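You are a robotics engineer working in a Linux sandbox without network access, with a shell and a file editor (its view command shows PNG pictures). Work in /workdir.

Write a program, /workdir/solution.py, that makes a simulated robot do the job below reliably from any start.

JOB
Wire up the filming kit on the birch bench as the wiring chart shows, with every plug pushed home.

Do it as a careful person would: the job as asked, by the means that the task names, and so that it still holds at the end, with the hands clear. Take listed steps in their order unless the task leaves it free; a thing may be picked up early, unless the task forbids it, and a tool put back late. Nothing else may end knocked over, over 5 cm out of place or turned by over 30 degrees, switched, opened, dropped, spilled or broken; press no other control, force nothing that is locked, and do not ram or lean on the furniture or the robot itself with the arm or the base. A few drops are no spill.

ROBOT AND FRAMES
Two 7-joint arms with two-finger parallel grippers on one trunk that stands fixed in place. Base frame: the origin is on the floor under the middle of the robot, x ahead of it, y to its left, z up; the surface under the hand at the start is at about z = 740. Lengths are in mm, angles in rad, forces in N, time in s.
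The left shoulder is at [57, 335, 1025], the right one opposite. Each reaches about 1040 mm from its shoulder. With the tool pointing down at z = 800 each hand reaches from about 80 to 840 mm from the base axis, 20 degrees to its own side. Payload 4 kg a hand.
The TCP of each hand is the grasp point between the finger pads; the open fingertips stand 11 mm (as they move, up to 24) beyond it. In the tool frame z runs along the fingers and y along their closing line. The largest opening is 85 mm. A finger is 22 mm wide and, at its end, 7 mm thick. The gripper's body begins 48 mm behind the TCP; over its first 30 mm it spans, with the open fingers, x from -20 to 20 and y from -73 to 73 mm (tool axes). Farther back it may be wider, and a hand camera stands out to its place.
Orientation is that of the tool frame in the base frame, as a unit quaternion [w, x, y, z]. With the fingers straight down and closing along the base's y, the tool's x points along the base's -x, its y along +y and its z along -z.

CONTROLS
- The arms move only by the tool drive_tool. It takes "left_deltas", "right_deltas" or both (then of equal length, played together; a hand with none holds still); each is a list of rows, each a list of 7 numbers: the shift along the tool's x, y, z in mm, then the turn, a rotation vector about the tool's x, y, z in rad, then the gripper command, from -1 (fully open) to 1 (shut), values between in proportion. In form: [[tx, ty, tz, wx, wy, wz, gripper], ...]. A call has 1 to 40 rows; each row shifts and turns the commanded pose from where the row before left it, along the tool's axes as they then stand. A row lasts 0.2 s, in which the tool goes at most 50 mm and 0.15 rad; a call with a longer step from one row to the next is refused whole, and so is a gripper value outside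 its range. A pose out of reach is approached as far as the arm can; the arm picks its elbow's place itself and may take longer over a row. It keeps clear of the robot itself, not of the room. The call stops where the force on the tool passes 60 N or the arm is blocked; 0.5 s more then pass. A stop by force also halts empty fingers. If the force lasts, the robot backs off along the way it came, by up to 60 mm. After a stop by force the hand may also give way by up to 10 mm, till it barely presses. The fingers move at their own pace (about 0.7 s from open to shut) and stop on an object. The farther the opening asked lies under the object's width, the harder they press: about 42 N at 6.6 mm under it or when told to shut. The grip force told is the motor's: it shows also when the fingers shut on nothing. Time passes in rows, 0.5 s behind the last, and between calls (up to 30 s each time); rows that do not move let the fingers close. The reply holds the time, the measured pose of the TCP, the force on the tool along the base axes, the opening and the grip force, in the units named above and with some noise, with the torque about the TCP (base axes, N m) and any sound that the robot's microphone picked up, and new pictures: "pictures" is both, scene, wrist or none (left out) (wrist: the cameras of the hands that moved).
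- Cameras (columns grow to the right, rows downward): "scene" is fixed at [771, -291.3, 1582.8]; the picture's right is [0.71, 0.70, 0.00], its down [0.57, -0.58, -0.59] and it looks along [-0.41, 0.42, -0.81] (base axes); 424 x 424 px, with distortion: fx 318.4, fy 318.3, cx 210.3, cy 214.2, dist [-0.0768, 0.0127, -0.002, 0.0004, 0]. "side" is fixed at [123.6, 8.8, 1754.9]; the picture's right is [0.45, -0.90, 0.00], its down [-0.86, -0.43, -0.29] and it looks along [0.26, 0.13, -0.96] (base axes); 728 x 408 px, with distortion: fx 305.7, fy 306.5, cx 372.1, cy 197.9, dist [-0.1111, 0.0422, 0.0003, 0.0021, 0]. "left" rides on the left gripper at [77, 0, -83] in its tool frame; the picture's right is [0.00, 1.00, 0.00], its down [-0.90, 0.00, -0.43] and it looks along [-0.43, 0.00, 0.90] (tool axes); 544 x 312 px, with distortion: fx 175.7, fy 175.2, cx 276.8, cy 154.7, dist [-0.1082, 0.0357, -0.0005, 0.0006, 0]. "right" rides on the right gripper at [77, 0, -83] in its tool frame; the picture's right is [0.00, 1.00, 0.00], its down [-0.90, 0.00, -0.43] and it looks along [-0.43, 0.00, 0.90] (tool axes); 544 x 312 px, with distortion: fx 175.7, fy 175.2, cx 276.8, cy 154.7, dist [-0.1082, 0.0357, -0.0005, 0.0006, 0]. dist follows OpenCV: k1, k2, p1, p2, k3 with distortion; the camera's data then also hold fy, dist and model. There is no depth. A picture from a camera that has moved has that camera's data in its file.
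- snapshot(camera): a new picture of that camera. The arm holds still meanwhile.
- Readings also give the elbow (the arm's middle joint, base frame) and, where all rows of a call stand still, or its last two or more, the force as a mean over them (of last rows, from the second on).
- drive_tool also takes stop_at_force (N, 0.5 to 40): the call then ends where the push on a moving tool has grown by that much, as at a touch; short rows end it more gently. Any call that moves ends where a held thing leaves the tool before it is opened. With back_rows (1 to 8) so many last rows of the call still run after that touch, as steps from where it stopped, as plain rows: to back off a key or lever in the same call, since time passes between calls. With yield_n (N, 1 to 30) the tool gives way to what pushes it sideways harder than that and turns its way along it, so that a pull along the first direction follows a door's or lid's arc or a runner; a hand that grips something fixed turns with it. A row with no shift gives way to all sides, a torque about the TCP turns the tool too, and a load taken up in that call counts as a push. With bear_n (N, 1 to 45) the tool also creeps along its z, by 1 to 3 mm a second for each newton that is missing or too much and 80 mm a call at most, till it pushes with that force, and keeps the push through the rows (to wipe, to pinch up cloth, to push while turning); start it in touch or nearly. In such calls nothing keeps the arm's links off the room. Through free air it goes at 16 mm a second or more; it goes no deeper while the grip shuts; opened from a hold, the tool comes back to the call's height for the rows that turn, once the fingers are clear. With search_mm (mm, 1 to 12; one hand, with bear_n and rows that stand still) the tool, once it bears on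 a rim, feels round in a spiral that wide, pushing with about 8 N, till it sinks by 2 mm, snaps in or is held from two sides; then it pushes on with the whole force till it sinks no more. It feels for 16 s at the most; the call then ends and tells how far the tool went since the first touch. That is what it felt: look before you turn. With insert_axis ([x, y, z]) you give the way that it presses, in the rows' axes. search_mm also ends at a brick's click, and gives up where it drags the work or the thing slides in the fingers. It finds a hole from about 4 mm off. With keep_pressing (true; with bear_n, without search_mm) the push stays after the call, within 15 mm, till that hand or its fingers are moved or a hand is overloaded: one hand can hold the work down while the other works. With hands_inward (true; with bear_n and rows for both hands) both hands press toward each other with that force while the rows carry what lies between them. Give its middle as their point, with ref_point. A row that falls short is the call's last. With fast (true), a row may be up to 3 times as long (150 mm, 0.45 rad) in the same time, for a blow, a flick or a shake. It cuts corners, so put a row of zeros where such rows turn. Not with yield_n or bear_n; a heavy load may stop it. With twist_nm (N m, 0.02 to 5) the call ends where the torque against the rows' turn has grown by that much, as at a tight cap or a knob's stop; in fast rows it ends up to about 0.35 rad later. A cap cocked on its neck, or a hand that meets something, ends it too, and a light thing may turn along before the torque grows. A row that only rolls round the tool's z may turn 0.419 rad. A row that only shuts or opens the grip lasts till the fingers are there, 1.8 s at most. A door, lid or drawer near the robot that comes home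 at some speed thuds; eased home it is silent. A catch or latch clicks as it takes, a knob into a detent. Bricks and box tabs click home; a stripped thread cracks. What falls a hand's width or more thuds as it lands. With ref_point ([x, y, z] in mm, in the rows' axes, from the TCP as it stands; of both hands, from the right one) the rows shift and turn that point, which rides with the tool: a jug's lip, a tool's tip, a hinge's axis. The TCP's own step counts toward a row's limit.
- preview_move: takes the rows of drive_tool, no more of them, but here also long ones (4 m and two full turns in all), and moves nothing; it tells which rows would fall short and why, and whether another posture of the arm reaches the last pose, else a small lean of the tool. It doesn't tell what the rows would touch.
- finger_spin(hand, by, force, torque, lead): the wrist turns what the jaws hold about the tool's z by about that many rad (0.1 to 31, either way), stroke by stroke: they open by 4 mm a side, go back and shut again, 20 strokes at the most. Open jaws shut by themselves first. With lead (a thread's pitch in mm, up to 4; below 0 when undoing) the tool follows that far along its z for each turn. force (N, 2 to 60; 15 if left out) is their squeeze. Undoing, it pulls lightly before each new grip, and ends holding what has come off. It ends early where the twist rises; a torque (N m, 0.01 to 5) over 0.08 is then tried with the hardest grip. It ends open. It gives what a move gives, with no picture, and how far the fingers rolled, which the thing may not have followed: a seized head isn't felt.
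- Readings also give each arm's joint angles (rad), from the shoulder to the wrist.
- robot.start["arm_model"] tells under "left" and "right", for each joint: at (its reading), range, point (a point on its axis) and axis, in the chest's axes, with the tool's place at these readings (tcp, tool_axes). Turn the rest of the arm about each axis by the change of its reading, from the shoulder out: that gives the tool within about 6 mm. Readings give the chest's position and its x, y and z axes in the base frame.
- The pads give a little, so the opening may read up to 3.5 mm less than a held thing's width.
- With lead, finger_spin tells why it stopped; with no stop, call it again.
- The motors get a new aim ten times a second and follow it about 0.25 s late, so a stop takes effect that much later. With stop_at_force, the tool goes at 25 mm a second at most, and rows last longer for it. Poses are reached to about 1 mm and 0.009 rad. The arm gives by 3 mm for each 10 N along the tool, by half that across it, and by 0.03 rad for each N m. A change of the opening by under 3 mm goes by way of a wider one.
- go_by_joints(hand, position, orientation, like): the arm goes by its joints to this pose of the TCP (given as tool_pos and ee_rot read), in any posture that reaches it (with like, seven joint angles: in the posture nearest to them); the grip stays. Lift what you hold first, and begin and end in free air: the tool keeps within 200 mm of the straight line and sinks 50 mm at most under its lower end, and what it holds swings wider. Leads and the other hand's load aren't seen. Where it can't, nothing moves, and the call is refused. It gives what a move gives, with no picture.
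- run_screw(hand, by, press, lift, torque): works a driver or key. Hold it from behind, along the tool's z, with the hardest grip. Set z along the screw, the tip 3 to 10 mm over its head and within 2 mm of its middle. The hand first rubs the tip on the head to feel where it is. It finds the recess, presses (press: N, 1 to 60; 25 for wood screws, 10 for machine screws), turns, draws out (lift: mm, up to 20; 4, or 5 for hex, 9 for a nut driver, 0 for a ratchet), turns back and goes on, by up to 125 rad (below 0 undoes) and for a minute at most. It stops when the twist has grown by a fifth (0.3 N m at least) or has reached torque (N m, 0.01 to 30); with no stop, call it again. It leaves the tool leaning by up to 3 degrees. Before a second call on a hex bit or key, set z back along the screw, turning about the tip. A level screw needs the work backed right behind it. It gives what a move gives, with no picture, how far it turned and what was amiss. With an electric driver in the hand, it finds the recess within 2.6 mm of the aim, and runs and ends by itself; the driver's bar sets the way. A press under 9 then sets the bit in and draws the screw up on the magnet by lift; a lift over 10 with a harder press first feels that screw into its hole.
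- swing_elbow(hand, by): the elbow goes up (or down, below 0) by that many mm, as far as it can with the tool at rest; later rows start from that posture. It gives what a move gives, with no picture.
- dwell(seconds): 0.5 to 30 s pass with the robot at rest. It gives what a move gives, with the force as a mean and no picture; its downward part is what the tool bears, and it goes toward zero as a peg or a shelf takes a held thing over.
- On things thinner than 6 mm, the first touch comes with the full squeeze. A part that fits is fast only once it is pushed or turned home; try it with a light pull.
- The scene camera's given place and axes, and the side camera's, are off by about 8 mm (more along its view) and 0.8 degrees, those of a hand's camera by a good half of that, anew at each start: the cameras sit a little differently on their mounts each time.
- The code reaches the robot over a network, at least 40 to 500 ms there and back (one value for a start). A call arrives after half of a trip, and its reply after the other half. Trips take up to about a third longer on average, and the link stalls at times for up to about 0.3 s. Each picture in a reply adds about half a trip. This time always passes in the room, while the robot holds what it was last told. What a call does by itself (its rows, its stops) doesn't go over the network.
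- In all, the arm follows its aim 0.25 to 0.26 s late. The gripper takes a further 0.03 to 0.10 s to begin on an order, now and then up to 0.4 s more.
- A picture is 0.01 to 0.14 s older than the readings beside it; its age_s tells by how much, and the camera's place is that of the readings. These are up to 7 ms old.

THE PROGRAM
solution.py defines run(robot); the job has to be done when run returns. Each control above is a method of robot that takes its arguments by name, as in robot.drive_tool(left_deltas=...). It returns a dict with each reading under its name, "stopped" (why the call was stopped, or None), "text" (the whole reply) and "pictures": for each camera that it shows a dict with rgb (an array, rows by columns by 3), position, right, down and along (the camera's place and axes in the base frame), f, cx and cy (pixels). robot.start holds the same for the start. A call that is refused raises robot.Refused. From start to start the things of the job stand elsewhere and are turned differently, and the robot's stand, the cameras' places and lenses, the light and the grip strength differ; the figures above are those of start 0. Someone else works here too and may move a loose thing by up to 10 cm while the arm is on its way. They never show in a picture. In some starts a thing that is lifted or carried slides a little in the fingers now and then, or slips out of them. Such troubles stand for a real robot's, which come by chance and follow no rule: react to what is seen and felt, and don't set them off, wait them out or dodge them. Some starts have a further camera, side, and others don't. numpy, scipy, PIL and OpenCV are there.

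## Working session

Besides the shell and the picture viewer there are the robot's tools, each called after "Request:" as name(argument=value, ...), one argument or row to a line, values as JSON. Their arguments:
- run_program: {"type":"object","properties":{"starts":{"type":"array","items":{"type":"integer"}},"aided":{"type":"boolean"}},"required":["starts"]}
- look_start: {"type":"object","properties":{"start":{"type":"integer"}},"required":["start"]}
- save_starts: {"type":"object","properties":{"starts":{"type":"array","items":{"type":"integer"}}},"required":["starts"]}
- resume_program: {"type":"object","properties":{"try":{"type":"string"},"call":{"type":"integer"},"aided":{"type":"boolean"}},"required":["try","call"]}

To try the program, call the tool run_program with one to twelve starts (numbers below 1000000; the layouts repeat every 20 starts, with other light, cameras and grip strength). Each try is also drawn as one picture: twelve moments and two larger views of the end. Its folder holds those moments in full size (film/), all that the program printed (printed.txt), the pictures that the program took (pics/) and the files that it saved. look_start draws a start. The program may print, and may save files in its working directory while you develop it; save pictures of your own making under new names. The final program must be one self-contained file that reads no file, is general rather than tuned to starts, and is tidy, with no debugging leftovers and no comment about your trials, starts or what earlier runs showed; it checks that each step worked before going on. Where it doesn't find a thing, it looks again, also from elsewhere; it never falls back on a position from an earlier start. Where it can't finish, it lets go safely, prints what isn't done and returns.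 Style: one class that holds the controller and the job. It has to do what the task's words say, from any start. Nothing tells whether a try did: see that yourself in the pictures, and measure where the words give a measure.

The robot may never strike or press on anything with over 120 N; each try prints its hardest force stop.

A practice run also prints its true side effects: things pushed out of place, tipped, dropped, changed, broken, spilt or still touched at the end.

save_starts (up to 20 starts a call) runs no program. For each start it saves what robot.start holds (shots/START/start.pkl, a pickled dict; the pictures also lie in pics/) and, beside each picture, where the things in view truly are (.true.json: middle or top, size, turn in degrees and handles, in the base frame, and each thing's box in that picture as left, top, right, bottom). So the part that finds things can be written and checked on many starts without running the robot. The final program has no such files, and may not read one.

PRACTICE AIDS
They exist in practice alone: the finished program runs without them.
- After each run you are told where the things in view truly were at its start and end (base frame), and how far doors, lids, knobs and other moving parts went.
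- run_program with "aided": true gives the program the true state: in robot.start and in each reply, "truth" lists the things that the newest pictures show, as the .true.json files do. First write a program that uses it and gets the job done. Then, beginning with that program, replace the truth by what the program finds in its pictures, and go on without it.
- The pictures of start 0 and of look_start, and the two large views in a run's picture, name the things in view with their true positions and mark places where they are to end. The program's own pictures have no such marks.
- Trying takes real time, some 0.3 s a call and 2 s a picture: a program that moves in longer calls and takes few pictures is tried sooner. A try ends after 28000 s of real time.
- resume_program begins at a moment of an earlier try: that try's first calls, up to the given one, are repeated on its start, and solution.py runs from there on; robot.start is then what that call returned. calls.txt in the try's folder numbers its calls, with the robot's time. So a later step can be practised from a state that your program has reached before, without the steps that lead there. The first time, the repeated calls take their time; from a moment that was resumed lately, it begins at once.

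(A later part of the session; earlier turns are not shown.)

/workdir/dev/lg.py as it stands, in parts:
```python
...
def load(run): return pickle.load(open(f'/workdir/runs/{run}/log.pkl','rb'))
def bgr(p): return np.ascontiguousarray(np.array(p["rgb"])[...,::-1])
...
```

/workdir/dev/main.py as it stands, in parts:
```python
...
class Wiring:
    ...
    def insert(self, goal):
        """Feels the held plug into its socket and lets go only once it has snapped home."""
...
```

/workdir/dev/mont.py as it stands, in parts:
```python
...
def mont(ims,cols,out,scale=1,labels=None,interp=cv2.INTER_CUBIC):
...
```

```bash
cd /workdir && sed -n 760,1070p dev/main.py
```

```text
        """The pairs (hand, lean) that reach a plug and keep clear of the kit there."""
        pairs = set()
        for lean in LEANS:
            hold = hold_for(plug, lean, back=6.0, room=5.0)
            place, axes = hand_pose(plug, hold, 25.0)
            if room_to_kit(plug, hold) > 3:
                pairs |= {(hand, lean) for hand, side in zip(HANDS, (1, -1))
                          if np.linalg.norm(place - WRIST * axes[:, 2] - self.shoulder(hand)) < ARM
                          and side * (self.shoulder(hand)[1] - place[1]) < ACROSS}
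        return pairs

    def choose_move(self, lead, stretch, barred):
        """The next (plug, goal) that walks a lead to its stretch or sockets without dragging or twisting it."""
        plugs = self.plugs[lead]
        places = plugs + self.free_spots(lead) + [plug_in(lead, socket) for socket in CHART[lead]
                                                  if not stretch and socket not in [plug.socket for plug in plugs]]
        tails = np.array([place.centre - 25 * rotation(UP * place.yaw)[:, 0] for place in places])
        grips = [self.grips(place) for place in places]
        cramped = [not place.socket and place.centre[0] > -26 for place in places]

        def choices(at):
            for end, start in enumerate(at):
                other = at[1 - end]
                for goal in range(len(plugs), len(places)):
                    common = grips[start] & grips[goal]
                    if places[start].socket or goal in at or not common or (start, goal) in barred:
                        continue
                    apart = tails[goal] - tails[other]
                    cost = 1 + min(lean for _, lean in common) + np.linalg.norm(tails[goal] - tails[start]) / 2000
                    cost += max(np.linalg.norm(apart) - SLACK_SPAN, 0) / 20 + max(65 - abs(apart[1]), 0) / 15
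                    cost += 5.0 * (apart[1] * (tails[start] - tails[other])[1] < 0)
                    cost += 2.0 * bool(places[goal].socket) * cramped[start] + 0.4 * cramped[other]
                    yield cost, (start, goal), (goal, other) if end == 0 else (other, goal)

        move = cheapest_start((0, 1), choices, lambda at: all(has_arrived(places[k], stretch) for k in at))
        return move and (move, places[move[0]], places[move[1]])

    @staticmethod
    def name_of(plug):
        return plug.lead, round(plug.centre[1] / 40)

    def choose_arm(self, plug, goal):
        """The hand, its hold and the posture to change to (or None) that suit a move best; None if none can."""
        options = []
        for hand, lean in sorted(self.grips(plug) & self.grips(goal)):
            hold = hold_for(plug, lean)
            path = [hover_pose(plug, hold), hand_pose(plug, hold)] + ([] if plug.socket else carry_path(plug, goal, hold))
            path += [hand_pose(goal, hold), hover_pose(goal, hold)]
            station = self.station(hand, path[0])
            starts = [(None, self.angles(hand), self.pose(hand))]
            for posture, angles, pose in starts:
                end = self.rehearse(hand, angles, pose, path)
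                if end:
                    change = 0.0 if posture is None else 0.15 + 0.03 * abs(posture - self.angles(hand)).max()
                    options.append((end[1] + 0.5 * lean + change, hand, hold, posture))
                elif posture is None:
                    starts += [(each, each, station) for each in self.postures(hand, station, (1.5, 1.1, 0.6, 0.0, -0.6, -1.1))]
        return min(options, key=lambda option: option[0])[1:] if options else None

    def cable_pieces(self, plug):
        """Straight pieces of a plug's cable that lie clear of everything else, the nearest to the plug first."""
        own = blur(self.maps[plug.lead], 0.8) > 0.3
        crowded = cv2.dilate(cv2.medianBlur(np.max([self.maps[lead] for lead in CHART if lead != plug.lead], 0), 3), np.ones((25, 25)))
        cable, free = points(MAP_X[own], MAP_Y[own], 0.0), crowded[own] < 0.4
        for other in self.plugs[plug.lead]:
            free &= np.linalg.norm(cable - other.centre, axis=1) > (110 if other.socket else 38)
        places = cable[free]
        while len(places):
            place = places[np.argmin(np.linalg.norm(places - plug.centre, axis=1))]
            places = places[np.linalg.norm(places - place, axis=1) > 14]
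            near = cable[np.linalg.norm(cable - place, axis=1) < 18, :2]
            if len(near) > 25:
                spread, directions = np.linalg.eigh(np.cov(near.T))
                x, y = directions[:, 1] * np.copysign(1, directions[0, 1])
                if spread[1] > 8 * spread[0]:
                    yield plug_at(plug.lead, *near.mean(0), np.arctan2(y, x), CABLE)

    # ---- Handling plugs

    @staticmethod
    def fit_fingers(view, plug, lean):
        """The hold that keeps the hand off the kit and the fingertips off cables beside the plug."""
        leads = np.max([(view.colours if lead == plug.lead else view.cables)[lead] for lead in CHART], 0)
        options = []
        for back, room in product((3.0, 0.0, 6.0, 9.0), (7.0, 4.0)):
            along, out = np.mgrid[-FINGER_HALF - 2:FINGER_HALF + 2.1, 2.5:room + 10.1]
            tips = np.concatenate([points(along + 8 * lean - back, side * (out + plug.size.wide / 2), up - plug.size.high / 2)
                                   for side, up in product((1, -1), (2.0, 9.0))]) @ rotation(UP * plug.yaw).T + plug.centre
            covered = 0.0 if plug.socket else sample(leads, project(view, tips)).clip(0.4).mean() - 0.4
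            hold = hold_for(plug, lean, 5.0 if covered > 0.006 or plug.size.high > 15 else 1.2, back, room)
            if room_to_kit(plug, hold) > 1:
                options.append((40 * covered + abs(back - 3) / 20 + (7 - room) / 10, hold))
        if not options:
            raise RuntimeError(f"the {plug.lead} plug lies too near the kit")
        return min(options, key=lambda option: option[0])[1]

    def hover(self, plug, hand, hold, posture):
        self.make_room_for(hand)
        if posture is not None and not self.go_by_joints(hand, self.station(hand, hover_pose(plug, hold)), posture):
            raise RuntimeError(f"the {hand} arm could not change its posture")
        self.go(hand, [hover_pose(plug, hold)])

    def take(self, hand, plug, hold):
        """Feels its way down around a plug or a piece of cable and shuts the fingers on it."""
        self.set_opening(hand, hold.opening)
        self.go(hand, [hand_pose(plug, hold, 40), hand_pose(plug, hold, 15)], step=5.0, within=0.7, stop_at_force=8.0)
        self.drive({hand: [hand_pose(plug, hold)]}, step=4.0, stop_at_force=7.0)
        if self.pose(hand)[0][2] > hand_pose(plug, hold, 4.0)[0][2]:
            raise RuntimeError(f"something is in the way beside the {plug.lead} lead")
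        self.set_opening(hand, 0)
        if abs(self.state[hand + "_opening"] - plug.size.wide) > 2.5:
            self.set_opening(hand, hold.opening)
            raise RuntimeError(f"the fingers missed the {plug.lead} lead")
        hold.offset = (self.pose(hand)[0] - plug.centre) @ rotation(UP * plug.yaw) * [1, 0, 1]
        self.held = Record(hand=hand, plug=plug, hold=hold)

    def grasp(self, plug, hand, hold, posture):
        """Looks at a plug from close by and takes hold of its body."""
        self.hover(plug, hand, hold, posture)
        view = self.look_at_leads(hand)
        found = self.find_close(view, plug)
        self.take(hand, found, self.fit_fingers(view, found, hold.lean))

    def still_holds(self):
        return self.held and self.state[self.held.hand + "_opening"] > self.held.plug.size.wide / 2

    def held_plug(self):
        """Where the held plug is, by the hand's pose."""
        place, axes = self.pose(self.held.hand)
        plug = plug_at(self.held.plug.lead, 0.0, 0.0, np.arctan2(-axes[0, 1], axes[1, 1]), self.held.plug.size)
        plug.centre = place - rotation(UP * plug.yaw) @ self.held.hold.offset
        return plug

    def release(self):
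        hand, lean = self.held.hand, self.held.hold.lean
        self.set_opening(hand, self.held.plug.size.wide + 11)
        self.held = None
        place, axes = self.pose(hand)
        self.go(hand, [(place + UP * 30, axes), (place + UP * 70 - AHEAD * (15 + 40 * lean), axes)], step=15.0)

    def lay_down(self, spot):
        self.drive({self.held.hand: [hand_pose(spot, self.held.hold, 0.3)]}, step=4.0, stop_at_force=5.0)
        self.release()

    def nearest_spot(self):
        """The free spot nearest to the held plug that its hand can reach."""
        plug = self.held_plug()
        spots = [spot.centre for spot in self.free_spots(plug.lead) if (self.held.hand, self.held.hold.lean) in self.grips(spot)]
        x, y, _ = min(spots or [plug.centre * [0, 1, 0] - 85 * AHEAD], key=lambda spot: np.linalg.norm(spot - plug.centre))
        return plug_at(plug.lead, x, y, 0.0, plug.size)

    def tip_over(self):
        """Lays flat a plug that was standing on its narrow side: leans it far over and draws the fingers off."""
        hand, hold, plug, spot = self.held.hand, self.held.hold, self.held_plug(), self.nearest_spot()
        place, axes = hand_pose(spot, hold)
        self.tips[plug.lead] += 1
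        for side in (1, -1):
            roll = rotation(AHEAD * 0.8 * side * (-1) ** self.tips[plug.lead])
            low = spot.centre + UP * 4 + roll @ (place - spot.centre)
            path = [hand_pose(plug, hold, 40), hand_pose(spot, hold, 40), (low + UP * 30, roll @ axes), (low, roll @ axes)]
            if self.rehearse(hand, self.angles(hand), self.pose(hand), path):
                self.go(hand, path[:-1], step=20.0)
                self.drive({hand: path[-1:]}, step=4.0, stop_at_force=4.0)
                self.set_opening(hand, plug.size.wide + 6)
                self.held = None
                self.go(hand, [(low - 25 * roll @ axes[:, 2], roll @ axes), (place + UP * 70, axes)], step=8.0)
                return
        raise RuntimeError(f"the {plug.lead} plug could not be tipped over")

    def push(self, force, rows, **options):
        """Presses the held plug toward the row; tells whether it snapped and how far it is from home."""
        hand = self.held.hand
        self.command("drive_tool", **{hand + "_deltas": self.still(hand, rows)}, bear_n=force,
                     insert_axis=(AHEAD @ self.pose(hand)[1]).tolist(), **options)
        return self.heard("snap"), -HALF_BODY - self.held_plug().centre[0]

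    def insert(self, goal):
        """Feels the held plug into its socket and lets go only once it has snapped home."""
        self.go(self.held.hand, [hand_pose(goal, self.held.hold, 0, goal.size.nose + 4)], step=5.0, within=0.6)
        snapped, gap = self.push(18.0, 3, search_mm=4.0)
        if gap > 0.5 if snapped else gap < goal.size.nose - 2:
            snapped |= self.push(24.0, 6)[0]
        if not snapped:
            raise RuntimeError(f"the {goal.lead} plug did not snap into {goal.socket}")
        self.filled.add(goal.socket)
        self.home.add(goal.socket)
        self.release()

    def carry(self, plug, goal, arm):
        """Takes a plug to a spot on the bench or into a socket."""
        self.misses[self.name_of(plug)] += 1
        self.grasp(plug, *arm)
        self.misses[self.name_of(plug)] -= 1
        if self.held.plug.size is not plug.size:
            return self.tip_over()
        self.go(self.held.hand, carry_path(self.held.plug, goal, self.held.hold), step=25.0)
        if not self.still_holds():
            raise RuntimeError(f"the {plug.lead} plug slipped out of the fingers")
        if goal.socket:
            self.insert(goal)
        else:
            self.lay_down(goal)

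    def tug(self, plug):
        """Draws a plug that is hidden or can't be gripped onto the open bench by its cable."""
        self.misses[self.name_of(plug)] = 1
        for piece in self.cable_pieces(plug):
            onward = (piece.centre - plug.centre) * [1, 1, 0]
            x, y, _ = piece.centre + 45 * onward / np.linalg.norm(onward) - 30 * AHEAD
            goal = plug_at(plug.lead, np.clip(x, -280, -75), np.clip(y, WAITING[0][0], WAITING[-1][1]), piece.yaw / 2, CABLE)
            arm = self.misses[self.name_of(piece)] < 1 and self.choose_arm(piece, goal)
            if arm:
                self.misses[self.name_of(piece)] += 1
                hand, hold = arm[0], hold_for(piece, arm[1].lean, 0.0, 0.0, 9.0)
                self.hover(piece, *arm)
                self.take(hand, piece, hold)
                self.drive({hand: [hand_pose(piece, hold, 12)]}, step=6.0)
                self.drive({hand: [hand_pose(goal, hold, 12)]}, step=4.0, stop_at_force=4.0)
                here = self.held_plug()
                self.lay_down(plug_at(plug.lead, *here.centre[:2], here.yaw, CABLE))
                return
        raise RuntimeError(f"the {plug.lead} cable can't be gripped anywhere")

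    def move_plug(self):
        """Makes the next move of the task at hand, or of a new task."""
        if not self.task or all(has_arrived(plug, self.task[1]) for plug in self.plugs[self.task[0]]):
            self.task = self.choose_task()
            self.waits[self.task[0]] += bool(self.task[1])
        lead, stretch = self.task
        waiting = [plug for plug in self.plugs[lead] if not has_arrived(plug, stretch)]
        stuck = [plug for plug in waiting if not plug.seen or self.misses[self.name_of(plug)] > 1 or not self.grips(plug)]
        barred = set()
        while not stuck and len(barred) < 25 and (choice := self.choose_move(lead, stretch, barred)):
            move, plug, goal = choice
            barred.add(move)
            if arm := self.choose_arm(plug, goal):
                return self.carry(plug, goal, arm)
        if stuck or not stretch:
            return self.tug((stuck or waiting)[0])
        self.hopeless.add(self.task)
        self.task = None

    def press_home(self, plug):
        """Takes hold of a plug that sits in its socket and pushes it home."""
        arm = self.choose_arm(plug, plug)
        if not arm:
            raise RuntimeError(f"no hand reaches {plug.socket}")
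        self.grasp(plug, *arm)
        snapped, gap = self.push(24.0, 8)
        if gap > 2.0 and not snapped:
            raise RuntimeError(f"the {plug.lead} plug is stuck in {plug.socket}")
        self.home.add(plug.socket)
        self.release()

    def recover(self):
        """Lays down what is still held, on the nearest free spot, and lifts low hands clear."""
        if self.still_holds():
            hand, hold, plug = self.held.hand, self.held.hold, self.held_plug()
            if plug.centre[0] > -45 and plug.centre[2] > 20:
                self.drive({hand: [hand_pose(plug, hold, 0, 25)]}, step=6.0)
                plug = self.held_plug()
            spot = self.nearest_spot()
            self.drive({hand: [hand_pose(plug, hold, max(55 - plug.centre[2], 0)), hand_pose(spot, hold, 50), hand_pose(spot, hold, 25)]}, step=20.0)
            self.lay_down(spot)
        self.held = self.task = None
        for hand in HANDS:
            place, axes = self.pose(hand)
            if self.grip[hand] > 0.9:
                self.set_opening(hand, 30)
            if place[2] < 90:
                self.drive({hand: [(place + UP * (95 - place[2]), axes)]}, step=15.0)

    # ---- The job

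    def work(self):
        """Does one step of the job and tells whether it is done."""
        if not self.plugs:
            self.measure_row()
        self.survey()
        plugs = [plug for lead in CHART for plug in self.plugs[lead]]
        unsure = [plug for plug in plugs if plug.socket not in self.home]
        if not all(plug.socket for plug in plugs):
            self.move_plug()
        elif unsure:
            self.press_home(unsure[0])
        return not unsure

    def run(self):
        failures = (RuntimeError, self.robot.Refused)
        setbacks = 0
        for _ in range(MOST_STEPS):
            try:
                if self.work():
                    print("All four leads are plugged in as the chart shows.")
                    return
                setbacks = 0
            except failures as setback:
                print(f"Setback: {setback}.")
                with suppress(*failures):
                    self.recover()
                setbacks += 1
                if setbacks == MOST_SETBACKS_IN_A_ROW:
                    break
        for lead, sockets in CHART.items():
            for socket in sorted(set(sockets) - self.home):
                print(f"Not done: the {lead} lead is not home in {socket}.")


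def run(robot):
    Wiring(robot).run()
```

```bash
cd /workdir && cat dev/calls.py dev/lg.py dev/tail.py dev/sm.py dev/ed.py mk.sh; ls runs | tail -20; ls runs/015_start31 | head
```

```text
import sys; sys.path.insert(0,'/workdir/dev')
from lg import *
run=sys.argv[1]; log=load(run)
for k in range(int(sys.argv[2]),int(sys.argv[3])+1):
    n,kw,r=log[k]
    if isinstance(r,str): print(k,n,'REFUSED',r); continue
    if n=='snapshot': print(k,n,kw); continue
    hands=[h for h in HANDS if h+'_deltas' in kw or kw.get('hand')==h]
    ex=[l[:200] for l in r['text'].split('\n') if not l.startswith(('left_','right_','chest','left j','right j','clock','stops so'))]
    for h in hands:
        d=np.array(kw.get(h+'_deltas',[[0]*7]))
        print(k,n[:5],h[0],len(d),'sum',np.round(d[:,:3].sum(0)).tolist(),'->',r[h+'_tool_pos'],'q',np.round(r[h+'_joint angles'],2).tolist(),'F',r[h+'_ft_force'],'o',r[h+'_opening'],ex)
import pickle, numpy as np, cv2, sys
sys.path.insert(0,'/workdir/dev')
from mont import mont
def load(run): return pickle.load(open(f'/workdir/runs/{run}/log.pkl','rb'))
def bgr(p): return np.ascontiguousarray(np.array(p["rgb"])[...,::-1])
def snaps(log):
    out=[]
    last=None
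    for i,(n,kw,r) in enumerate(log):
        if n=='snapshot': out.append((i,kw['camera'],r['pictures'][kw['camera']],last))
        elif isinstance(r,dict): last=r
    return out
import importlib
import main
from main import *
class Replay:
    class Refused(Exception): pass
    def __init__(s,log): s.log=log; s.start=log[0][2]; s.k=1
    def snapshot(s,camera): r=s.log[s.k][2]; s.k+=1; return r
def wiring(run):
    log=load(run); rb=Replay(log); w=Wiring(rb)
    ks=[i for i,(n,_,_) in enumerate(log) if n=='snapshot']
    views=[]
    for k in ks[:8]:
        rb.k=k; views.append(w.look(log[k][1]['camera']))
    for _,fr in sorted(map(w.match_row,views[:2]),key=lambda m:-m[0]):
        w.set_frame(fr)
        if max(w.calibrate(views[:2]))>=8: break
    w.calibrate(views); w.wall=WALL
    def at(k):
        rb.k=k; return w.look_at_leads(log[k][1]['camera'])
    at(ks[8]); at(ks[9])
    w.at=at; w.log=log; w.ks=ks
    return w
def show(maps): return (np.dstack(list(maps.values()))@np.array([[0,0,255],[255,255,255],[255,80,0],[0,255,255]])+20).clip(0,255).astype(np.uint8)
def ortho(view,x0,x1,y0,y1,step=1.0,z=4.0):
    x,y=np.mgrid[x1:x0:-step,y1:y0:-step]
    return sample(view.rgb,project(view,points(x,y,z)))[...,::-1].clip(0,255).astype(np.uint8)
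def restore(w,k,filled=()):
    """state after the survey that ends at call k"""
    w.filled=set(filled or SOCKETS); w.home=set(w.filled)
    ks=[k]
    while w.log[ks[0]-1][0]=='snapshot': ks.insert(0,ks[0]-1)
    w.state=w.log[ks[0]-1][2]
    w.read_views([w.at(j) for j in ks])


# ---------------- dev recording
import pickle, time, traceback
PRESET = []
class Recorder:
    def __init__(s, robot):
        s.r = robot; s.start = robot.start; s.Refused = robot.Refused; s.log = [('start', {}, dict(robot.start))]; s.f = open('log.txt', 'w'); s.clock = 0
    def note(s, *a):
        print(f'[{len(s.log)-1} {s.clock:.0f}s]', *a, file=s.f, flush=True)
    def __getattr__(s, name):
        def call(**kw):
            try: rep = getattr(s.r, name)(**kw)
            except s.Refused as e:
                s.log.append((name, kw, str(e))); s.note('REFUSED', name, e); raise
            s.log.append((name, kw, dict(rep))); s.clock = rep.get('clock', s.clock)
            ex = [l for l in rep['text'].split('\n') if not l.startswith(('left_', 'right_', 'chest', 'left j', 'right j', 'clock', 'stops so far'))]
            if name == 'go_by_joints' or (ex and name != 'snapshot'): s.note('   ', name, {k: v for k, v in kw.items() if k in ('hand', 'bear_n', 'stop_at_force')}, ex)
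            return rep
        return call
def brief(v):
    if isinstance(v, Record):
        if hasattr(v, 'rgb'): return 'view'
        if hasattr(v, 'centre'): return f"<{v.lead} {v.centre[0]:.1f},{v.centre[1]:.1f} {np.degrees(v.yaw):.0f}d{' ' + v.socket if v.socket else ''}" + ''.join(f' {k}={getattr(v, k):.2f}' for k in ('score', 'misfit') if hasattr(v, k)) + '>'
        return '{' + ' '.join(f'{k}={brief(x)}' for k, x in vars(v).items()) + '}'
    if isinstance(v, np.ndarray): return str(np.round(v, 2).tolist()) if v.size < 10 else 'arr'
    if isinstance(v, (list, tuple)): return '(' + ' '.join(map(brief, v)) + ')'
    if isinstance(v, float): return f'{v:.2f}'
    return str(v)
def traced(w, rec):
    def wrap(name, after=None):
        f = getattr(w, name)
        def g(*a, **k):
            try: out = f(*a, **k)
            except RuntimeError as e:
                if name == 'work': rec.note('SETBACK', e)
                raise
            if name != 'work': rec.note(name, brief(out), after(*a) if after else '')
            return out
        setattr(w, name, g)
    for n in 'work choose_task choose_move choose_arm find_close fit_outline fit_fingers push find_layers guess_plug tug tip_over nearest_spot'.split(): wrap(n)
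    wrap('calibrate', lambda v: brief(w.frame) + brief(w.mounts['left']) + brief(w.mounts['right']))
    wrap('survey', lambda: ' '.join(brief(p) for ps in w.plugs.values() for p in ps if not p.socket))
    wrap('take', lambda h, *a: f"open {w.state[h + '_opening']} F {w.state[h + '_ft_force']} " + brief(w.held.hold))
    return w
def run(robot):
    rec = Recorder(robot)
    try:
        if 'arm_model' not in rec.start: rec.start = dict(rec.start, arm_model=pickle.load(open('/workdir/shots/0/start.pkl', 'rb'))['arm_model'])
        w = Wiring(rec); w.filled = set(PRESET); w.home = set(PRESET)
        if PRESET: rec.note('resumed', list(robot.start))
        traced(w, rec).run()
    except Exception:
        rec.note(traceback.format_exc()); print(traceback.format_exc()[-600:])
    finally: pickle.dump(rec.log, open('log.pkl', 'wb'))
import sys,re
for run in sys.argv[1:]:
    out=[];mv=None;n=0
    for l in open(f'/workdir/runs/{run}/log.txt'):
        m=re.match(r'\[(\d+) (\d+)s\] +(\S+) ?(.*)',l)
        if not m: out.append(l.strip()); continue
        k,t,w,r=m.groups()
        if w=='choose_task': out.append('\n  '+r.strip()+':')
        elif w=='find_layers' and 'set()' not in r: out.append('\n  L'+r.strip().replace("'",''))
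        elif w=='choose_move' and '<' in r:
            p=re.findall(r'<\w+ (\S+),(\S+) (\S+)d',r); mv=f"{float(p[0][0]):.0f},{float(p[0][1]):.0f}/{p[0][2]}>{float(p[1][0]):.0f},{float(p[1][1]):.0f}"
        elif w=='choose_arm':
            if r.startswith('None'): out.append('x')
            else: out.append(f"[{mv or 'cable'} {r[1]}{re.search(r'lean=0(\S+)',r)[1]}{'' if 'None' in r else 'J'}]"); mv=None; n+=1
        elif w=='SETBACK': out.append(f'!!{k}:{r}')
        elif w in('tug','tip_over','guess_plug','REFUSED'): out.append(f'{w.upper()}@{k}')
        elif w=='push' and r.startswith('(False'): out.append('p2')
        elif 'heard' in l and 'snap' not in l: out.append(f"{k}:{re.search(r'heard[^\x27]*',l)[0]}")
    print(run,n,'moves',' '.join(out))
s=open('/workdir/dev/main.py').read()
def rep(a,b,n=1):
    global s
    assert s.count(a)>=1,a
    assert n is None or s.count(a)==n,(s.count(a),a)
    s=s.replace(a,b)
def between(a,b,new):
    global s
    i=s.index(a); j=s.index(b,i)
    s=s[:i]+new+s[j:]
exec(open('/tmp/edits.py').read())
open('/workdir/dev/main.py','w').write(s)
cat /workdir/dev/main.py /workdir/dev/tail.py > /workdir/solution.py
python3 -m pyflakes /workdir/dev/main.py 2>/dev/null; python3 -c "import ast;ast.parse(open('/workdir/solution.py').read())"; date
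012_start24
012_start27
012_start40
013_start21
014_start21
014_start22
014_start23
014_start24
014_start25
014_start28
015_start30
015_start31
015_start32
015_start33
015_start34
015_start35
015_start36
015_start37
015_start38
015_start39
calls.txt
film
film.png
log.pkl
log.txt
pics
printed.txt
solution.py
```

```bash
cd /workdir && awk -F'[][ ]' '$2>=385 && $2<=545' runs/015_start31/log.txt | cut -c1-330
```

```text
[387 790s]     drive_tool {'bear_n': 18.0} ['the left tool went since the first touch: [7.7, -0.6, 1.3]', 'heard: snap', 'stopped in row 3 (left hand): it sank and bears again, or is held from two sides; the commanded pose is now the measured one']
[387 790s] push (True -0.98) 
[392 796s] survey None <red -130.5,576.0 40d score=0.86> <red -79.5,406.5 20d score=0.86> <white -66.0,-64.5 20d score=0.91> <white -147.0,-97.5 80d score=0.83> <blue -82.5,655.5 10d score=0.94> <blue -85.5,733.5 20d score=0.92>
[395 802s] find_layers set() 
[395 802s] choose_task (white None) 
[395 802s] choose_move ((0 26) <white -66.0,-64.5 20d score=0.91> <white -15.0,102.1 0d hub 12 V>) 
[395 802s] choose_arm (right {lean=0.15 offset=[-5.39, 0.0, 20.57] opening=27.00} None) 
[397 805s] fit_outline 0.12 
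[397 805s] find_close <white -69.9,-61.6 24d score=0.93> 
[397 805s] fit_fingers {lean=0.15 offset=[-5.39, 0.0, 20.57] opening=27.00} 
[402 814s] take None open 13.2 F [0.3, 0.1, 0.6] {lean=0.15 offset=[-5.77, 0.0, 19.79] opening=27.00}
[408 824s]     drive_tool {'bear_n': 18.0} ['the right tool went since the first touch: [7.3, 0.1, 1.0]', 'heard: snap', 'stopped in row 3 (right hand): it sank and bears again, or is held from two sides; the commanded pose is now the measured one']
[408 824s] push (True -0.54) 
[413 829s] survey None <red -79.5,405.0 20d score=0.86> <red -130.5,576.0 40d score=0.86> <white -153.0,-7.5 50d score=0.86> <blue -82.5,655.5 10d score=0.94> <blue -85.5,733.5 20d score=0.92>
[413 829s] choose_move ((1 25) <white -153.0,-7.5 50d score=0.86> <white -15.0,0.0 0d light 12 V>) 
[413 829s] choose_arm (right {lean=0.15 offset=[-5.39, 0.0, 20.57] opening=27.00} None) 
[416 834s] fit_outline 0.12 
[416 834s] find_close <white -154.8,-2.8 51d score=0.97> 
[416 834s] fit_fingers {lean=0.15 offset=[-5.39, 0.0, 20.57] opening=27.00} 
[423 844s] take None open 12.1 F [0.3, 0.0, 0.0] {lean=0.15 offset=[-4.7, 0.0, 20.19] opening=27.00}
[428 868s]     drive_tool {'bear_n': 18.0} ['the right tool went since the first touch: [2.7, 1.4, 1.6]']
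[428 868s] push (False 1.83) 
[429 870s] push (False 1.13) 
[429 870s] SETBACK the white plug did not snap into light 12 V
[430 871s] nearest_spot <white -85.0,5.0 0d> 
[437 880s] survey None <red -132.0,574.5 40d score=0.89> <red -81.0,405.0 20d score=0.87> <white -117.0,69.0 60d score=0.88> <blue -82.5,655.5 10d score=0.94> <blue -85.5,733.5 20d score=0.93>
[437 880s] choose_task (white None) 
[437 880s] choose_move ((1 25) <white -117.0,69.0 60d score=0.88> <white -15.0,0.0 0d light 12 V>) 
[437 880s] choose_arm (right {lean=0.15 offset=[-5.39, 0.0, 20.57] opening=27.00} None) 
[440 886s] fit_outline 0.12 
[440 886s] find_close <white -119.7,70.8 62d score=0.95> 
[440 886s] fit_fingers {lean=0.15 offset=[-5.39, 0.0, 20.57] opening=27.00} 
[445 893s] take None open 12.0 F [0.0, 0.7, 0.9] {lean=0.15 offset=[-5.69, 0.0, 20.49] opening=27.00}
[448 916s]     drive_tool {'bear_n': 18.0} ['the right tool went since the first touch: [3.0, 1.5, 1.9]']
[448 916s] push (False 1.43) 
[449 918s] push (False 0.73) 
[449 918s] SETBACK the white plug did not snap into light 12 V
[450 919s] nearest_spot <white -60.0,30.0 0d> 
[457 928s] survey None <red -130.5,576.0 40d score=0.88> <red -79.5,405.0 20d score=0.87> <white -109.5,96.0 80d score=0.92> <blue -85.5,733.5 20d score=0.93> <blue -81.0,655.5 10d score=0.92>
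[457 928s] choose_task (white None) 
[457 928s] choose_move ((1 25) <white -109.5,96.0 80d score=0.92> <white -15.0,0.0 0d light 12 V>) 
[457 928s] choose_arm (right {lean=0.15 offset=[-5.39, 0.0, 20.57] opening=27.00} None) 
[460 934s] fit_outline 0.13 
[460 934s] find_close <white -111.0,98.0 76d score=0.94> 
[460 934s] fit_fingers {lean=0.15 offset=[-5.39, 0.0, 20.57] opening=27.00} 
[465 942s] take None open 11.8 F [0.3, 0.0, 0.2] {lean=0.15 offset=[-5.7, -0.0, 20.29] opening=27.00}
[468 965s]     drive_tool {'bear_n': 18.0} ['the right tool went since the first touch: [2.1, -1.7, 0.0]']
[468 965s] push (False 2.33) 
[469 967s] push (False 0.63) 
[469 967s] SETBACK the white plug did not snap into light 12 V
[470 968s] nearest_spot <white -60.0,5.0 0d> 
[477 978s] survey None <red -130.5,576.0 40d score=0.88> <red -79.5,405.0 20d score=0.87> <white -112.5,75.0 80d score=0.90> <blue -85.5,733.5 20d score=0.93> <blue -81.0,655.5 10d score=0.92>
[477 978s] choose_task (white None) 
[477 978s] choose_move ((1 25) <white -112.5,75.0 80d score=0.90> <white -15.0,0.0 0d light 12 V>) 
[477 978s] choose_arm (right {lean=0.15 offset=[-5.39, 0.0, 20.57] opening=27.00} None) 
[480 984s] fit_outline 0.12 
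[480 984s] find_close <white -115.1,76.9 77d score=0.94> 
[480 984s] fit_fingers {lean=0.15 offset=[-5.39, 0.0, 20.57] opening=27.00} 
[485 992s] take None open 12.1 F [-0.1, 0.4, 0.2] {lean=0.15 offset=[-4.83, 0.0, 20.29] opening=27.00}
[489 1016s]     drive_tool {'bear_n': 18.0} ['the right tool went since the first touch: [2.9, 0.7, 2.8]']
[489 1016s] push (False 3.00) 
[490 1018s] push (False 2.20) 
[490 1018s] SETBACK the white plug did not snap into light 12 V
[491 1019s] nearest_spot <white -60.0,5.0 0d> 
[493 1024s]     drive_tool {'stop_at_force': 5.0} ["stopped in row 7 (right hand): the force on the tool changed by as much as was asked; the commanded pose now lies on the row's line, as far along as the tool got"]
[498 1029s] survey None <red -130.5,576.0 40d score=0.87> <red -79.5,406.5 20d score=0.85> <white -111.0,73.5 80d score=0.92> <blue -82.5,655.5 10d score=0.93> <blue -85.5,733.5 20d score=0.92>
[498 1029s] choose_task (white None) 
[498 1029s] choose_move ((1 24) <white -111.0,73.5 80d score=0.92> <white -15.0,0.0 0d light 12 V>) 
[498 1029s] choose_arm (right {lean=0.15 offset=[-5.39, 0.0, 20.57] opening=27.00} None) 
[501 1036s] fit_outline 0.14 
[501 1036s] find_close <white -114.3,75.3 77d score=0.92> 
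[501 1036s] fit_fingers {lean=0.15 offset=[-5.39, 0.0, 20.57] opening=27.00} 
[506 1044s] take None open 11.9 F [-0.3, 1.0, 1.8] {lean=0.15 offset=[-5.18, -0.0, 21.19] opening=27.00}
[512 1070s]     drive_tool {'bear_n': 18.0} ['the right tool went since the first touch: [2.4, 1.3, 1.7]']
[512 1070s] push (False 2.14) 
[513 1072s] push (False 1.24) 
[513 1072s] SETBACK the white plug did not snap into light 12 V
[514 1073s] nearest_spot <white -60.0,5.0 0d> 
[521 1082s] survey None <red -130.5,576.0 40d score=0.88> <red -79.5,406.5 20d score=0.86> <white -111.0,70.5 80d score=0.91> <blue -82.5,655.5 10d score=0.94> <blue -85.5,733.5 20d score=0.92>
[521 1082s] choose_task (white None) 
[521 1082s] choose_move ((1 24) <white -111.0,70.5 80d score=0.91> <white -15.0,0.0 0d light 12 V>) 
[521 1082s] choose_arm (right {lean=0.15 offset=[-5.39, 0.0, 20.57] opening=27.00} None) 
[524 1088s] fit_outline 0.12 
[524 1088s] find_close <white -113.2,73.3 75d score=0.93> 
[524 1088s] fit_fingers {lean=0.15 offset=[-5.39, 0.0, 20.57] opening=27.00} 
[531 1098s] take None open 11.9 F [-0.3, 0.1, -0.2] {lean=0.15 offset=[-4.26, -0.0, 20.79] opening=27.00}
[536 1108s]     drive_tool {'bear_n': 18.0} ['the right tool went since the first touch: [7.0, 0.1, 0.5]', 'heard: snap', 'stopped in row 3 (right hand): it sank and bears again, or is held from two sides; the commanded pose is now the measured one']
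[536 1108s] push (True -2.33) 
[541 1113s] survey None <red -130.5,576.0 40d score=0.88> <red -81.0,405.0 20d score=0.87> <blue -82.5,655.5 10d score=0.93> <blue -85.5,733.5 20d score=0.93>
[541 1113s] find_layers set() 
[541 1113s] choose_task (red None) 
[541 1113s] choose_move ((0 17) <red -130.5,576.0 40d score=0.88> <red -85.0,505.0 0d>) 
[541 1113s] choose_arm (left {lean=0.00 offset=[-3.0, 0.0, 19.2] opening=26.00} None) 
[544 1119s] fit_outline 0.06 
[544 1119s] find_close <red -133.0,574.2 42d score=0.97> 
[544 1119s] fit_fingers {lean=0.00 offset=[-3.0, 0.0, 19.2] opening=26.00} 
```

```bash
cd /workdir && awk -F'[][ ]' '$2>=255 && $2<=390' runs/015_start33/log.txt | cut -c1-330; cat dev/mont.py
```

```text
[259 584s] take None open 13.2 F [-0.7, 0.3, 0.8] {lean=0.15 offset=[-5.33, 0.0, 19.87] opening=27.00}
[265 596s]     drive_tool {'bear_n': 18.0} ['the right tool went since the first touch: [7.2, 0.1, 0.8]', 'heard: snap', 'stopped in row 3 (right hand): it sank and bears again, or is held from two sides; the commanded pose is now the measured one']
[265 596s] push (True -0.67) 
[270 602s] survey None <red -115.5,333.0 90d score=0.93> <red -192.0,369.0 80d score=0.86> <blue -81.0,733.5 10d score=0.97> <blue -82.5,655.5 10d score=0.96>
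[270 602s] find_layers set() 
[270 602s] choose_task (red None) 
[270 602s] choose_move ((0 24) <red -115.5,333.0 90d score=0.93> <red -15.0,250.2 0d mic OUT>) 
[270 602s] choose_arm (left {lean=0.15 offset=[-5.39, 0.0, 20.57] opening=26.00} None) 
[273 612s] fit_outline 0.09 
[273 612s] find_close <red -118.5,330.0 93d score=0.99> 
[273 612s] fit_fingers {lean=0.15 offset=[-2.39, 0.0, 24.37] opening=26.00} 
[280 624s] take None open 12.1 F [0.3, -0.2, 0.5] {lean=0.15 offset=[-3.47, 0.0, 24.17] opening=26.00}
[284 636s]     drive_tool {'bear_n': 18.0} ['the left tool went since the first touch: [5.1, -0.1, 1.3]', 'stopped in row 3 (left hand): it sank and bears again, or is held from two sides; the commanded pose is now the measured one']
[284 636s] push (False 4.91) 
[285 638s] push (False 3.91) 
[285 638s] SETBACK the red plug did not snap into mic OUT
[286 640s] nearest_spot <red -60.0,255.0 0d> 
[293 652s] survey None <red -52.5,256.5 60d score=0.96> <red -187.5,343.5 90d score=0.93> <blue -81.0,733.5 10d score=0.97> <blue -82.5,655.5 10d score=0.97>
[293 652s] find_layers set() 
[293 652s] choose_task (red None) 
[293 652s] choose_move ((0 21) <red -52.5,256.5 60d score=0.96> <red -15.0,250.2 0d mic OUT>) 
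[293 652s] choose_arm (left {lean=0.15 offset=[-5.39, 0.0, 20.57] opening=26.00} None) 
[296 661s] fit_outline 0.09 
[296 661s] find_close <red -55.5,258.1 51d score=0.99> 
[296 661s] fit_fingers {lean=0.15 offset=[-5.39, 0.0, 20.57] opening=26.00} 
[301 671s] take None open 11.6 F [0.3, 0.0, 1.8] {lean=0.15 offset=[-5.17, 0.0, 20.07] opening=26.00}
[307 686s]     drive_tool {'bear_n': 18.0} ['the left tool went since the first touch: [8.1, -0.2, 3.4]', 'stopped in row 3 (left hand): it sank and bears again, or is held from two sides; the commanded pose is now the measured one']
[307 686s] push (False 5.42) 
[308 688s] push (False 4.81) 
[308 688s] SETBACK the red plug did not snap into mic OUT
[309 690s] nearest_spot <red -120.0,255.0 0d> 
[314 704s]     go_by_joints {'hand': 'right'} []
[317 706s] survey None <red -112.5,273.0 60d score=0.95> <red -186.0,328.5 80d score=0.92> <blue -81.0,733.5 10d score=0.97> <blue -82.5,655.5 10d score=0.96>
[317 706s] find_layers set() 
[317 706s] choose_task (red None) 
[317 706s] choose_move ((1 23) <red -186.0,328.5 80d score=0.92> <red -15.0,379.3 0d camera MIC>) 
[317 706s] choose_arm (left {lean=0.15 offset=[-5.39, 0.0, 20.57] opening=26.00} None) 
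[320 715s] fit_outline 0.08 
[320 715s] find_close <red -186.4,324.1 84d score=0.96> 
[320 715s] fit_fingers {lean=0.15 offset=[-5.39, 0.0, 20.57] opening=26.00} 
[326 726s] take None open 11.9 F [0.3, -0.7, 0.2] {lean=0.15 offset=[-4.38, -0.0, 21.57] opening=26.00}
[332 741s]     drive_tool {'bear_n': 18.0} ['the left tool went since the first touch: [7.1, 0.0, 1.3]', 'heard: snap', 'stopped in row 3 (left hand): it sank and bears again, or is held from two sides; the commanded pose is now the measured one']
[332 741s] push (True 0.76) 
[333 743s] push (False -0.04) 
[339 752s] survey None <red -58.5,304.5 90d score=0.95> <blue -81.0,733.5 10d score=0.97> <blue -82.5,655.5 10d score=0.96>
[339 752s] choose_move ((1 23) <red -58.5,304.5 90d score=0.95> <red -15.0,250.2 0d mic OUT>) 
[339 752s] choose_arm (left {lean=0.15 offset=[-5.39, 0.0, 20.57] opening=26.00} None) 
[342 761s] fit_outline 0.11 
[342 761s] find_close <red -61.4,308.0 75d score=0.95> 
[342 761s] fit_fingers {lean=0.15 offset=[-5.39, 0.0, 20.57] opening=26.00} 
[347 771s] take None open 12.3 F [-0.5, 0.8, -0.6] {lean=0.15 offset=[-5.71, -0.0, 21.17] opening=26.00}
[353 798s]     drive_tool {'bear_n': 18.0} ['the left tool went since the first touch: [5.8, -0.2, 7.0]']
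[353 798s] push (False 6.17) 
[354 800s] push (False 5.07) 
[354 800s] SETBACK the red plug did not snap into mic OUT
[355 802s] nearest_spot <red -160.0,355.0 0d> 
[360 814s]     drive_tool {} ['heard: thud']
[362 814s] survey None <red -99.0,348.0 30d score=0.94> <blue -81.0,733.5 10d score=0.97> <blue -82.5,655.5 10d score=0.96>
[362 814s] choose_task (red None) 
[362 814s] choose_move ((1 24) <red -99.0,348.0 30d score=0.94> <red -15.0,250.2 0d mic OUT>) 
[362 814s] choose_arm (left {lean=0.15 offset=[-5.39, 0.0, 20.57] opening=26.00} None) 
[365 822s] fit_outline 0.13 
[365 822s] find_close <red -100.3,348.0 27d score=0.98> 
[365 822s] fit_fingers {lean=0.15 offset=[-2.39, 0.0, 24.37] opening=20.00} 
[371 833s] take None open 13.4 F [-0.2, 0.1, 2.5] {lean=0.15 offset=[-2.61, 0.0, 25.77] opening=20.00}
[377 846s]     drive_tool {'bear_n': 18.0} ['the left tool went since the first touch: [7.2, -0.6, 0.7]', 'heard: snap', 'stopped in row 3 (left hand): it sank and bears again, or is held from two sides; the commanded pose is now the measured one']
[377 846s] push (True -2.73) 
[382 852s] survey None <blue -81.0,733.5 10d score=0.97> <blue -82.5,655.5 10d score=0.96>
[382 852s] find_layers set() 
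[382 852s] choose_task (blue None) 
[382 852s] choose_move ((1 23) <blue -82.5,655.5 10d score=0.96> <blue -15.0,463.4 0d camera VIDEO>) 
[382 852s] choose_arm (left {lean=0.15 offset=[-5.39, 0.0, 20.57] opening=35.00} None) 
[385 859s] fit_outline 0.10 
[385 859s] fit_outline 0.21 
[385 859s] find_close <blue -83.2,654.7 8d score=0.98> 
[385 859s] fit_fingers {lean=0.15 offset=[-5.39, 0.0, 20.57] opening=35.00} 
import sys,cv2,numpy as np
def mont(ims,cols,out,scale=1,labels=None,interp=cv2.INTER_CUBIC):
    ims=[cv2.imread(i) if isinstance(i,str) else i for i in ims]
    ims=[cv2.resize(i,None,fx=scale,fy=scale,interpolation=interp) if scale!=1 else i.copy() for i in ims]
    ims=[cv2.cvtColor(i,cv2.COLOR_GRAY2BGR) if i.ndim==2 else i for i in ims]
    H=max(i.shape[0] for i in ims);W=max(i.shape[1] for i in ims)
    ims=[cv2.copyMakeBorder(i,0,H-i.shape[0]+2,0,W-i.shape[1]+2,cv2.BORDER_CONSTANT) for i in ims]
    if labels:
        for i,l in zip(ims,labels): cv2.putText(i,str(l),(3,14),0,0.5,(0,255,255),1)
    while len(ims)%cols: ims.append(np.zeros_like(ims[0]))
    cv2.imwrite(out,np.vstack([np.hstack(ims[j:j+cols]) for j in range(0,len(ims),cols)]))
if __name__=='__main__':
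    import os
    mont(sys.argv[4:],int(sys.argv[2]),sys.argv[1],float(sys.argv[3]),[os.path.basename(f) for f in sys.argv[4:]])
```

```bash
cd /workdir && cat > /tmp/a.py <<'E'
import sys; sys.path.insert(0,'/workdir/dev')
from lg import *
log=load('015_start31')
ks=[416,440,460,480,501,524]
ims=[bgr(log[k][2]['pictures'][log[k][1]['camera']])[0:250,130:430] for k in ks]
mont(ims,3,'/workdir/v/a.png',2,ks)
E
python3 /tmp/a.py; python3 dev/calls.py 015_start31 422 436 | cut -c1-260;  python3 dev/calls.py 015_start31 531 537 | cut -c1-260; ls runs/015_start31/film
```

```text
422 drive r 4 sum [2.0, -0.0, 14.0] -> [557.2, -330.3, 766.0] q [0.16, 0.78, 0.36, 1.79, -0.67, 0.62, -1.61] F [-0.7, -1.6, 0.3] o 27.4 []
423 drive r 1 sum [0.0, 0.0, 0.0] -> [557.1, -330.5, 766.2] q [0.15, 0.78, 0.36, 1.79, -0.67, 0.62, -1.61] F [0.3, 0.0, 0.0] o 12.1 []
424 drive r 15 sum [-112.0, -38.0, -7.0] -> [677.7, -326.3, 791.0] q [0.36, 0.96, 0.69, 1.38, -0.74, 0.9, -2.63] F [1.4, -0.3, 0.3] o 12.1 []
425 drive r 1 sum [-4.0, 2.0, 1.0] -> [681.5, -323.3, 790.1] q [0.37, 0.97, 0.7, 1.36, -0.74, 0.91, -2.66] F [0.2, -0.7, -0.7] o 12.1 []
426 drive r 1 sum [-0.0, -1.0, -0.0] -> [681.6, -324.1, 789.2] q [0.36, 0.97, 0.68, 1.36, -0.74, 0.91, -2.64] F [0.2, 0.1, -0.3] o 12.1 []
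427 drive r 1 sum [-0.0, -0.0, -1.0] -> [681.4, -324.3, 790.4] q [0.36, 0.97, 0.69, 1.36, -0.74, 0.91, -2.64] F [0.1, -0.5, -0.1] o 12.1 []
428 drive r 3 sum [0.0, 0.0, 0.0] -> [693.9, -323.6, 793.6] q [0.33, 1.03, 0.71, 1.19, -0.7, 1.07, -2.77] F [-6.6, -7.5, -3.3] o 12.1 ['the right tool went since the first touch: [2.7, 1.4, 1.6]']
429 drive r 6 sum [0.0, 0.0, 0.0] -> [694.6, -323.4, 794.0] q [0.32, 1.05, 0.71, 1.16, -0.69, 1.11, -2.79] F [-22.5, -7.1, 2.3] o 12.1 []
430 drive r 5 sum [25.0, -1.0, -2.0] -> [681.5, -315.9, 795.6] q [0.38, 0.95, 0.68, 1.4, -0.75, 0.87, -2.67] F [-0.7, -0.3, 0.5] o 12.1 []
431 drive r 6 sum [55.0, -4.0, -4.0] -> [625.7, -321.3, 790.4] q [0.4, 0.87, 0.67, 1.59, -0.75, 0.78, -2.57] F [0.6, -0.4, -0.3] o 12.1 []
432 drive r 6 sum [4.0, 2.0, 24.0] -> [624.8, -317.7, 766.7] q [0.39, 0.91, 0.64, 1.61, -0.78, 0.73, -2.55] F [-0.1, 0.3, 0.0] o 12.1 []
433 drive r 1 sum [0.0, 0.0, 0.0] -> [624.8, -317.7, 766.3] q [0.4, 0.91, 0.64, 1.61, -0.78, 0.73, -2.55] F [1.0, 0.4, -0.5] o 24.0 []
434 drive r 7 sum [10.0, -0.0, -72.0] -> [603.1, -315.7, 836.6] q [0.46, 0.76, 0.73, 1.65, -0.69, 0.83, -2.61] F [-0.2, 0.1, -0.8] o 24.0 []
435 drive l 6 sum [-129.0, -242.0, -1.0] -> [576.3, 163.4, 995.4] q [-0.04, 0.7, -0.71, 1.18, 0.44, 1.42, 2.53] F [0.5, 0.3, 0.3] o 85.3 []
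435 drive r 6 sum [11.0, 91.0, -162.0] -> [577.3, -226.7, 996.9] q [0.65, 0.65, 0.85, 1.27, -0.48, 1.42, -2.97] F [1.1, 0.0, -0.2] o 85.2 []
436 snapshot {'camera': 'left'}
531 drive r 1 sum [0.0, 0.0, 0.0] -> [601.2, -255.3, 766.8] q [0.26, 0.87, 0.34, 1.55, -0.58, 0.8, -1.44] F [-0.3, 0.1, -0.2] o 11.9 []
532 drive r 18 sum [-24.0, -77.0, -21.0] -> [676.2, -324.8, 789.9] q [0.38, 0.97, 0.72, 1.38, -0.77, 0.91, -2.62] F [-0.1, 0.8, -0.1] o 11.9 []
533 drive r 2 sum [-6.0, 1.0, -0.0] -> [683.5, -323.4, 791.8] q [0.38, 0.98, 0.72, 1.35, -0.76, 0.93, -2.64] F [-0.7, 0.2, 0.6] o 11.9 []
534 drive r 1 sum [1.0, -1.0, 1.0] -> [682.3, -324.1, 791.5] q [0.37, 0.98, 0.72, 1.36, -0.76, 0.92, -2.64] F [0.5, 0.1, -0.3] o 11.9 []
535 drive r 1 sum [0.0, -0.0, 1.0] -> [681.9, -324.3, 790.4] q [0.37, 0.98, 0.72, 1.36, -0.77, 0.92, -2.62] F [-0.6, 0.5, -0.2] o 11.9 []
536 drive r 3 sum [0.0, 0.0, 0.0] -> [698.5, -324.9, 792.1] q [0.34, 1.03, 0.73, 1.23, -0.74, 1.02, -2.69] F [-0.7, -0.6, 0.5] o 11.9 ['the right tool went since the first touch: [7.0, 0.1, 0.5]', 'heard: snap', 'stopped in row 3 (right hand): it sank and bear
537 drive r 1 sum [0.0, 0.0, 0.0] -> [698.5, -324.9, 792.2] q [0.34, 1.03, 0.73, 1.23, -0.74, 1.02, -2.69] F [-0.7, 0.6, 0.4] o 23.8 []
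00_0s.png
01_40s.png
02_89s.png
03_142s.png
04_217s.png
05_284s.png
06_419s.png
07_522s.png
08_720s.png
09_890s.png
10_1157s.png
11_1261s.png
```

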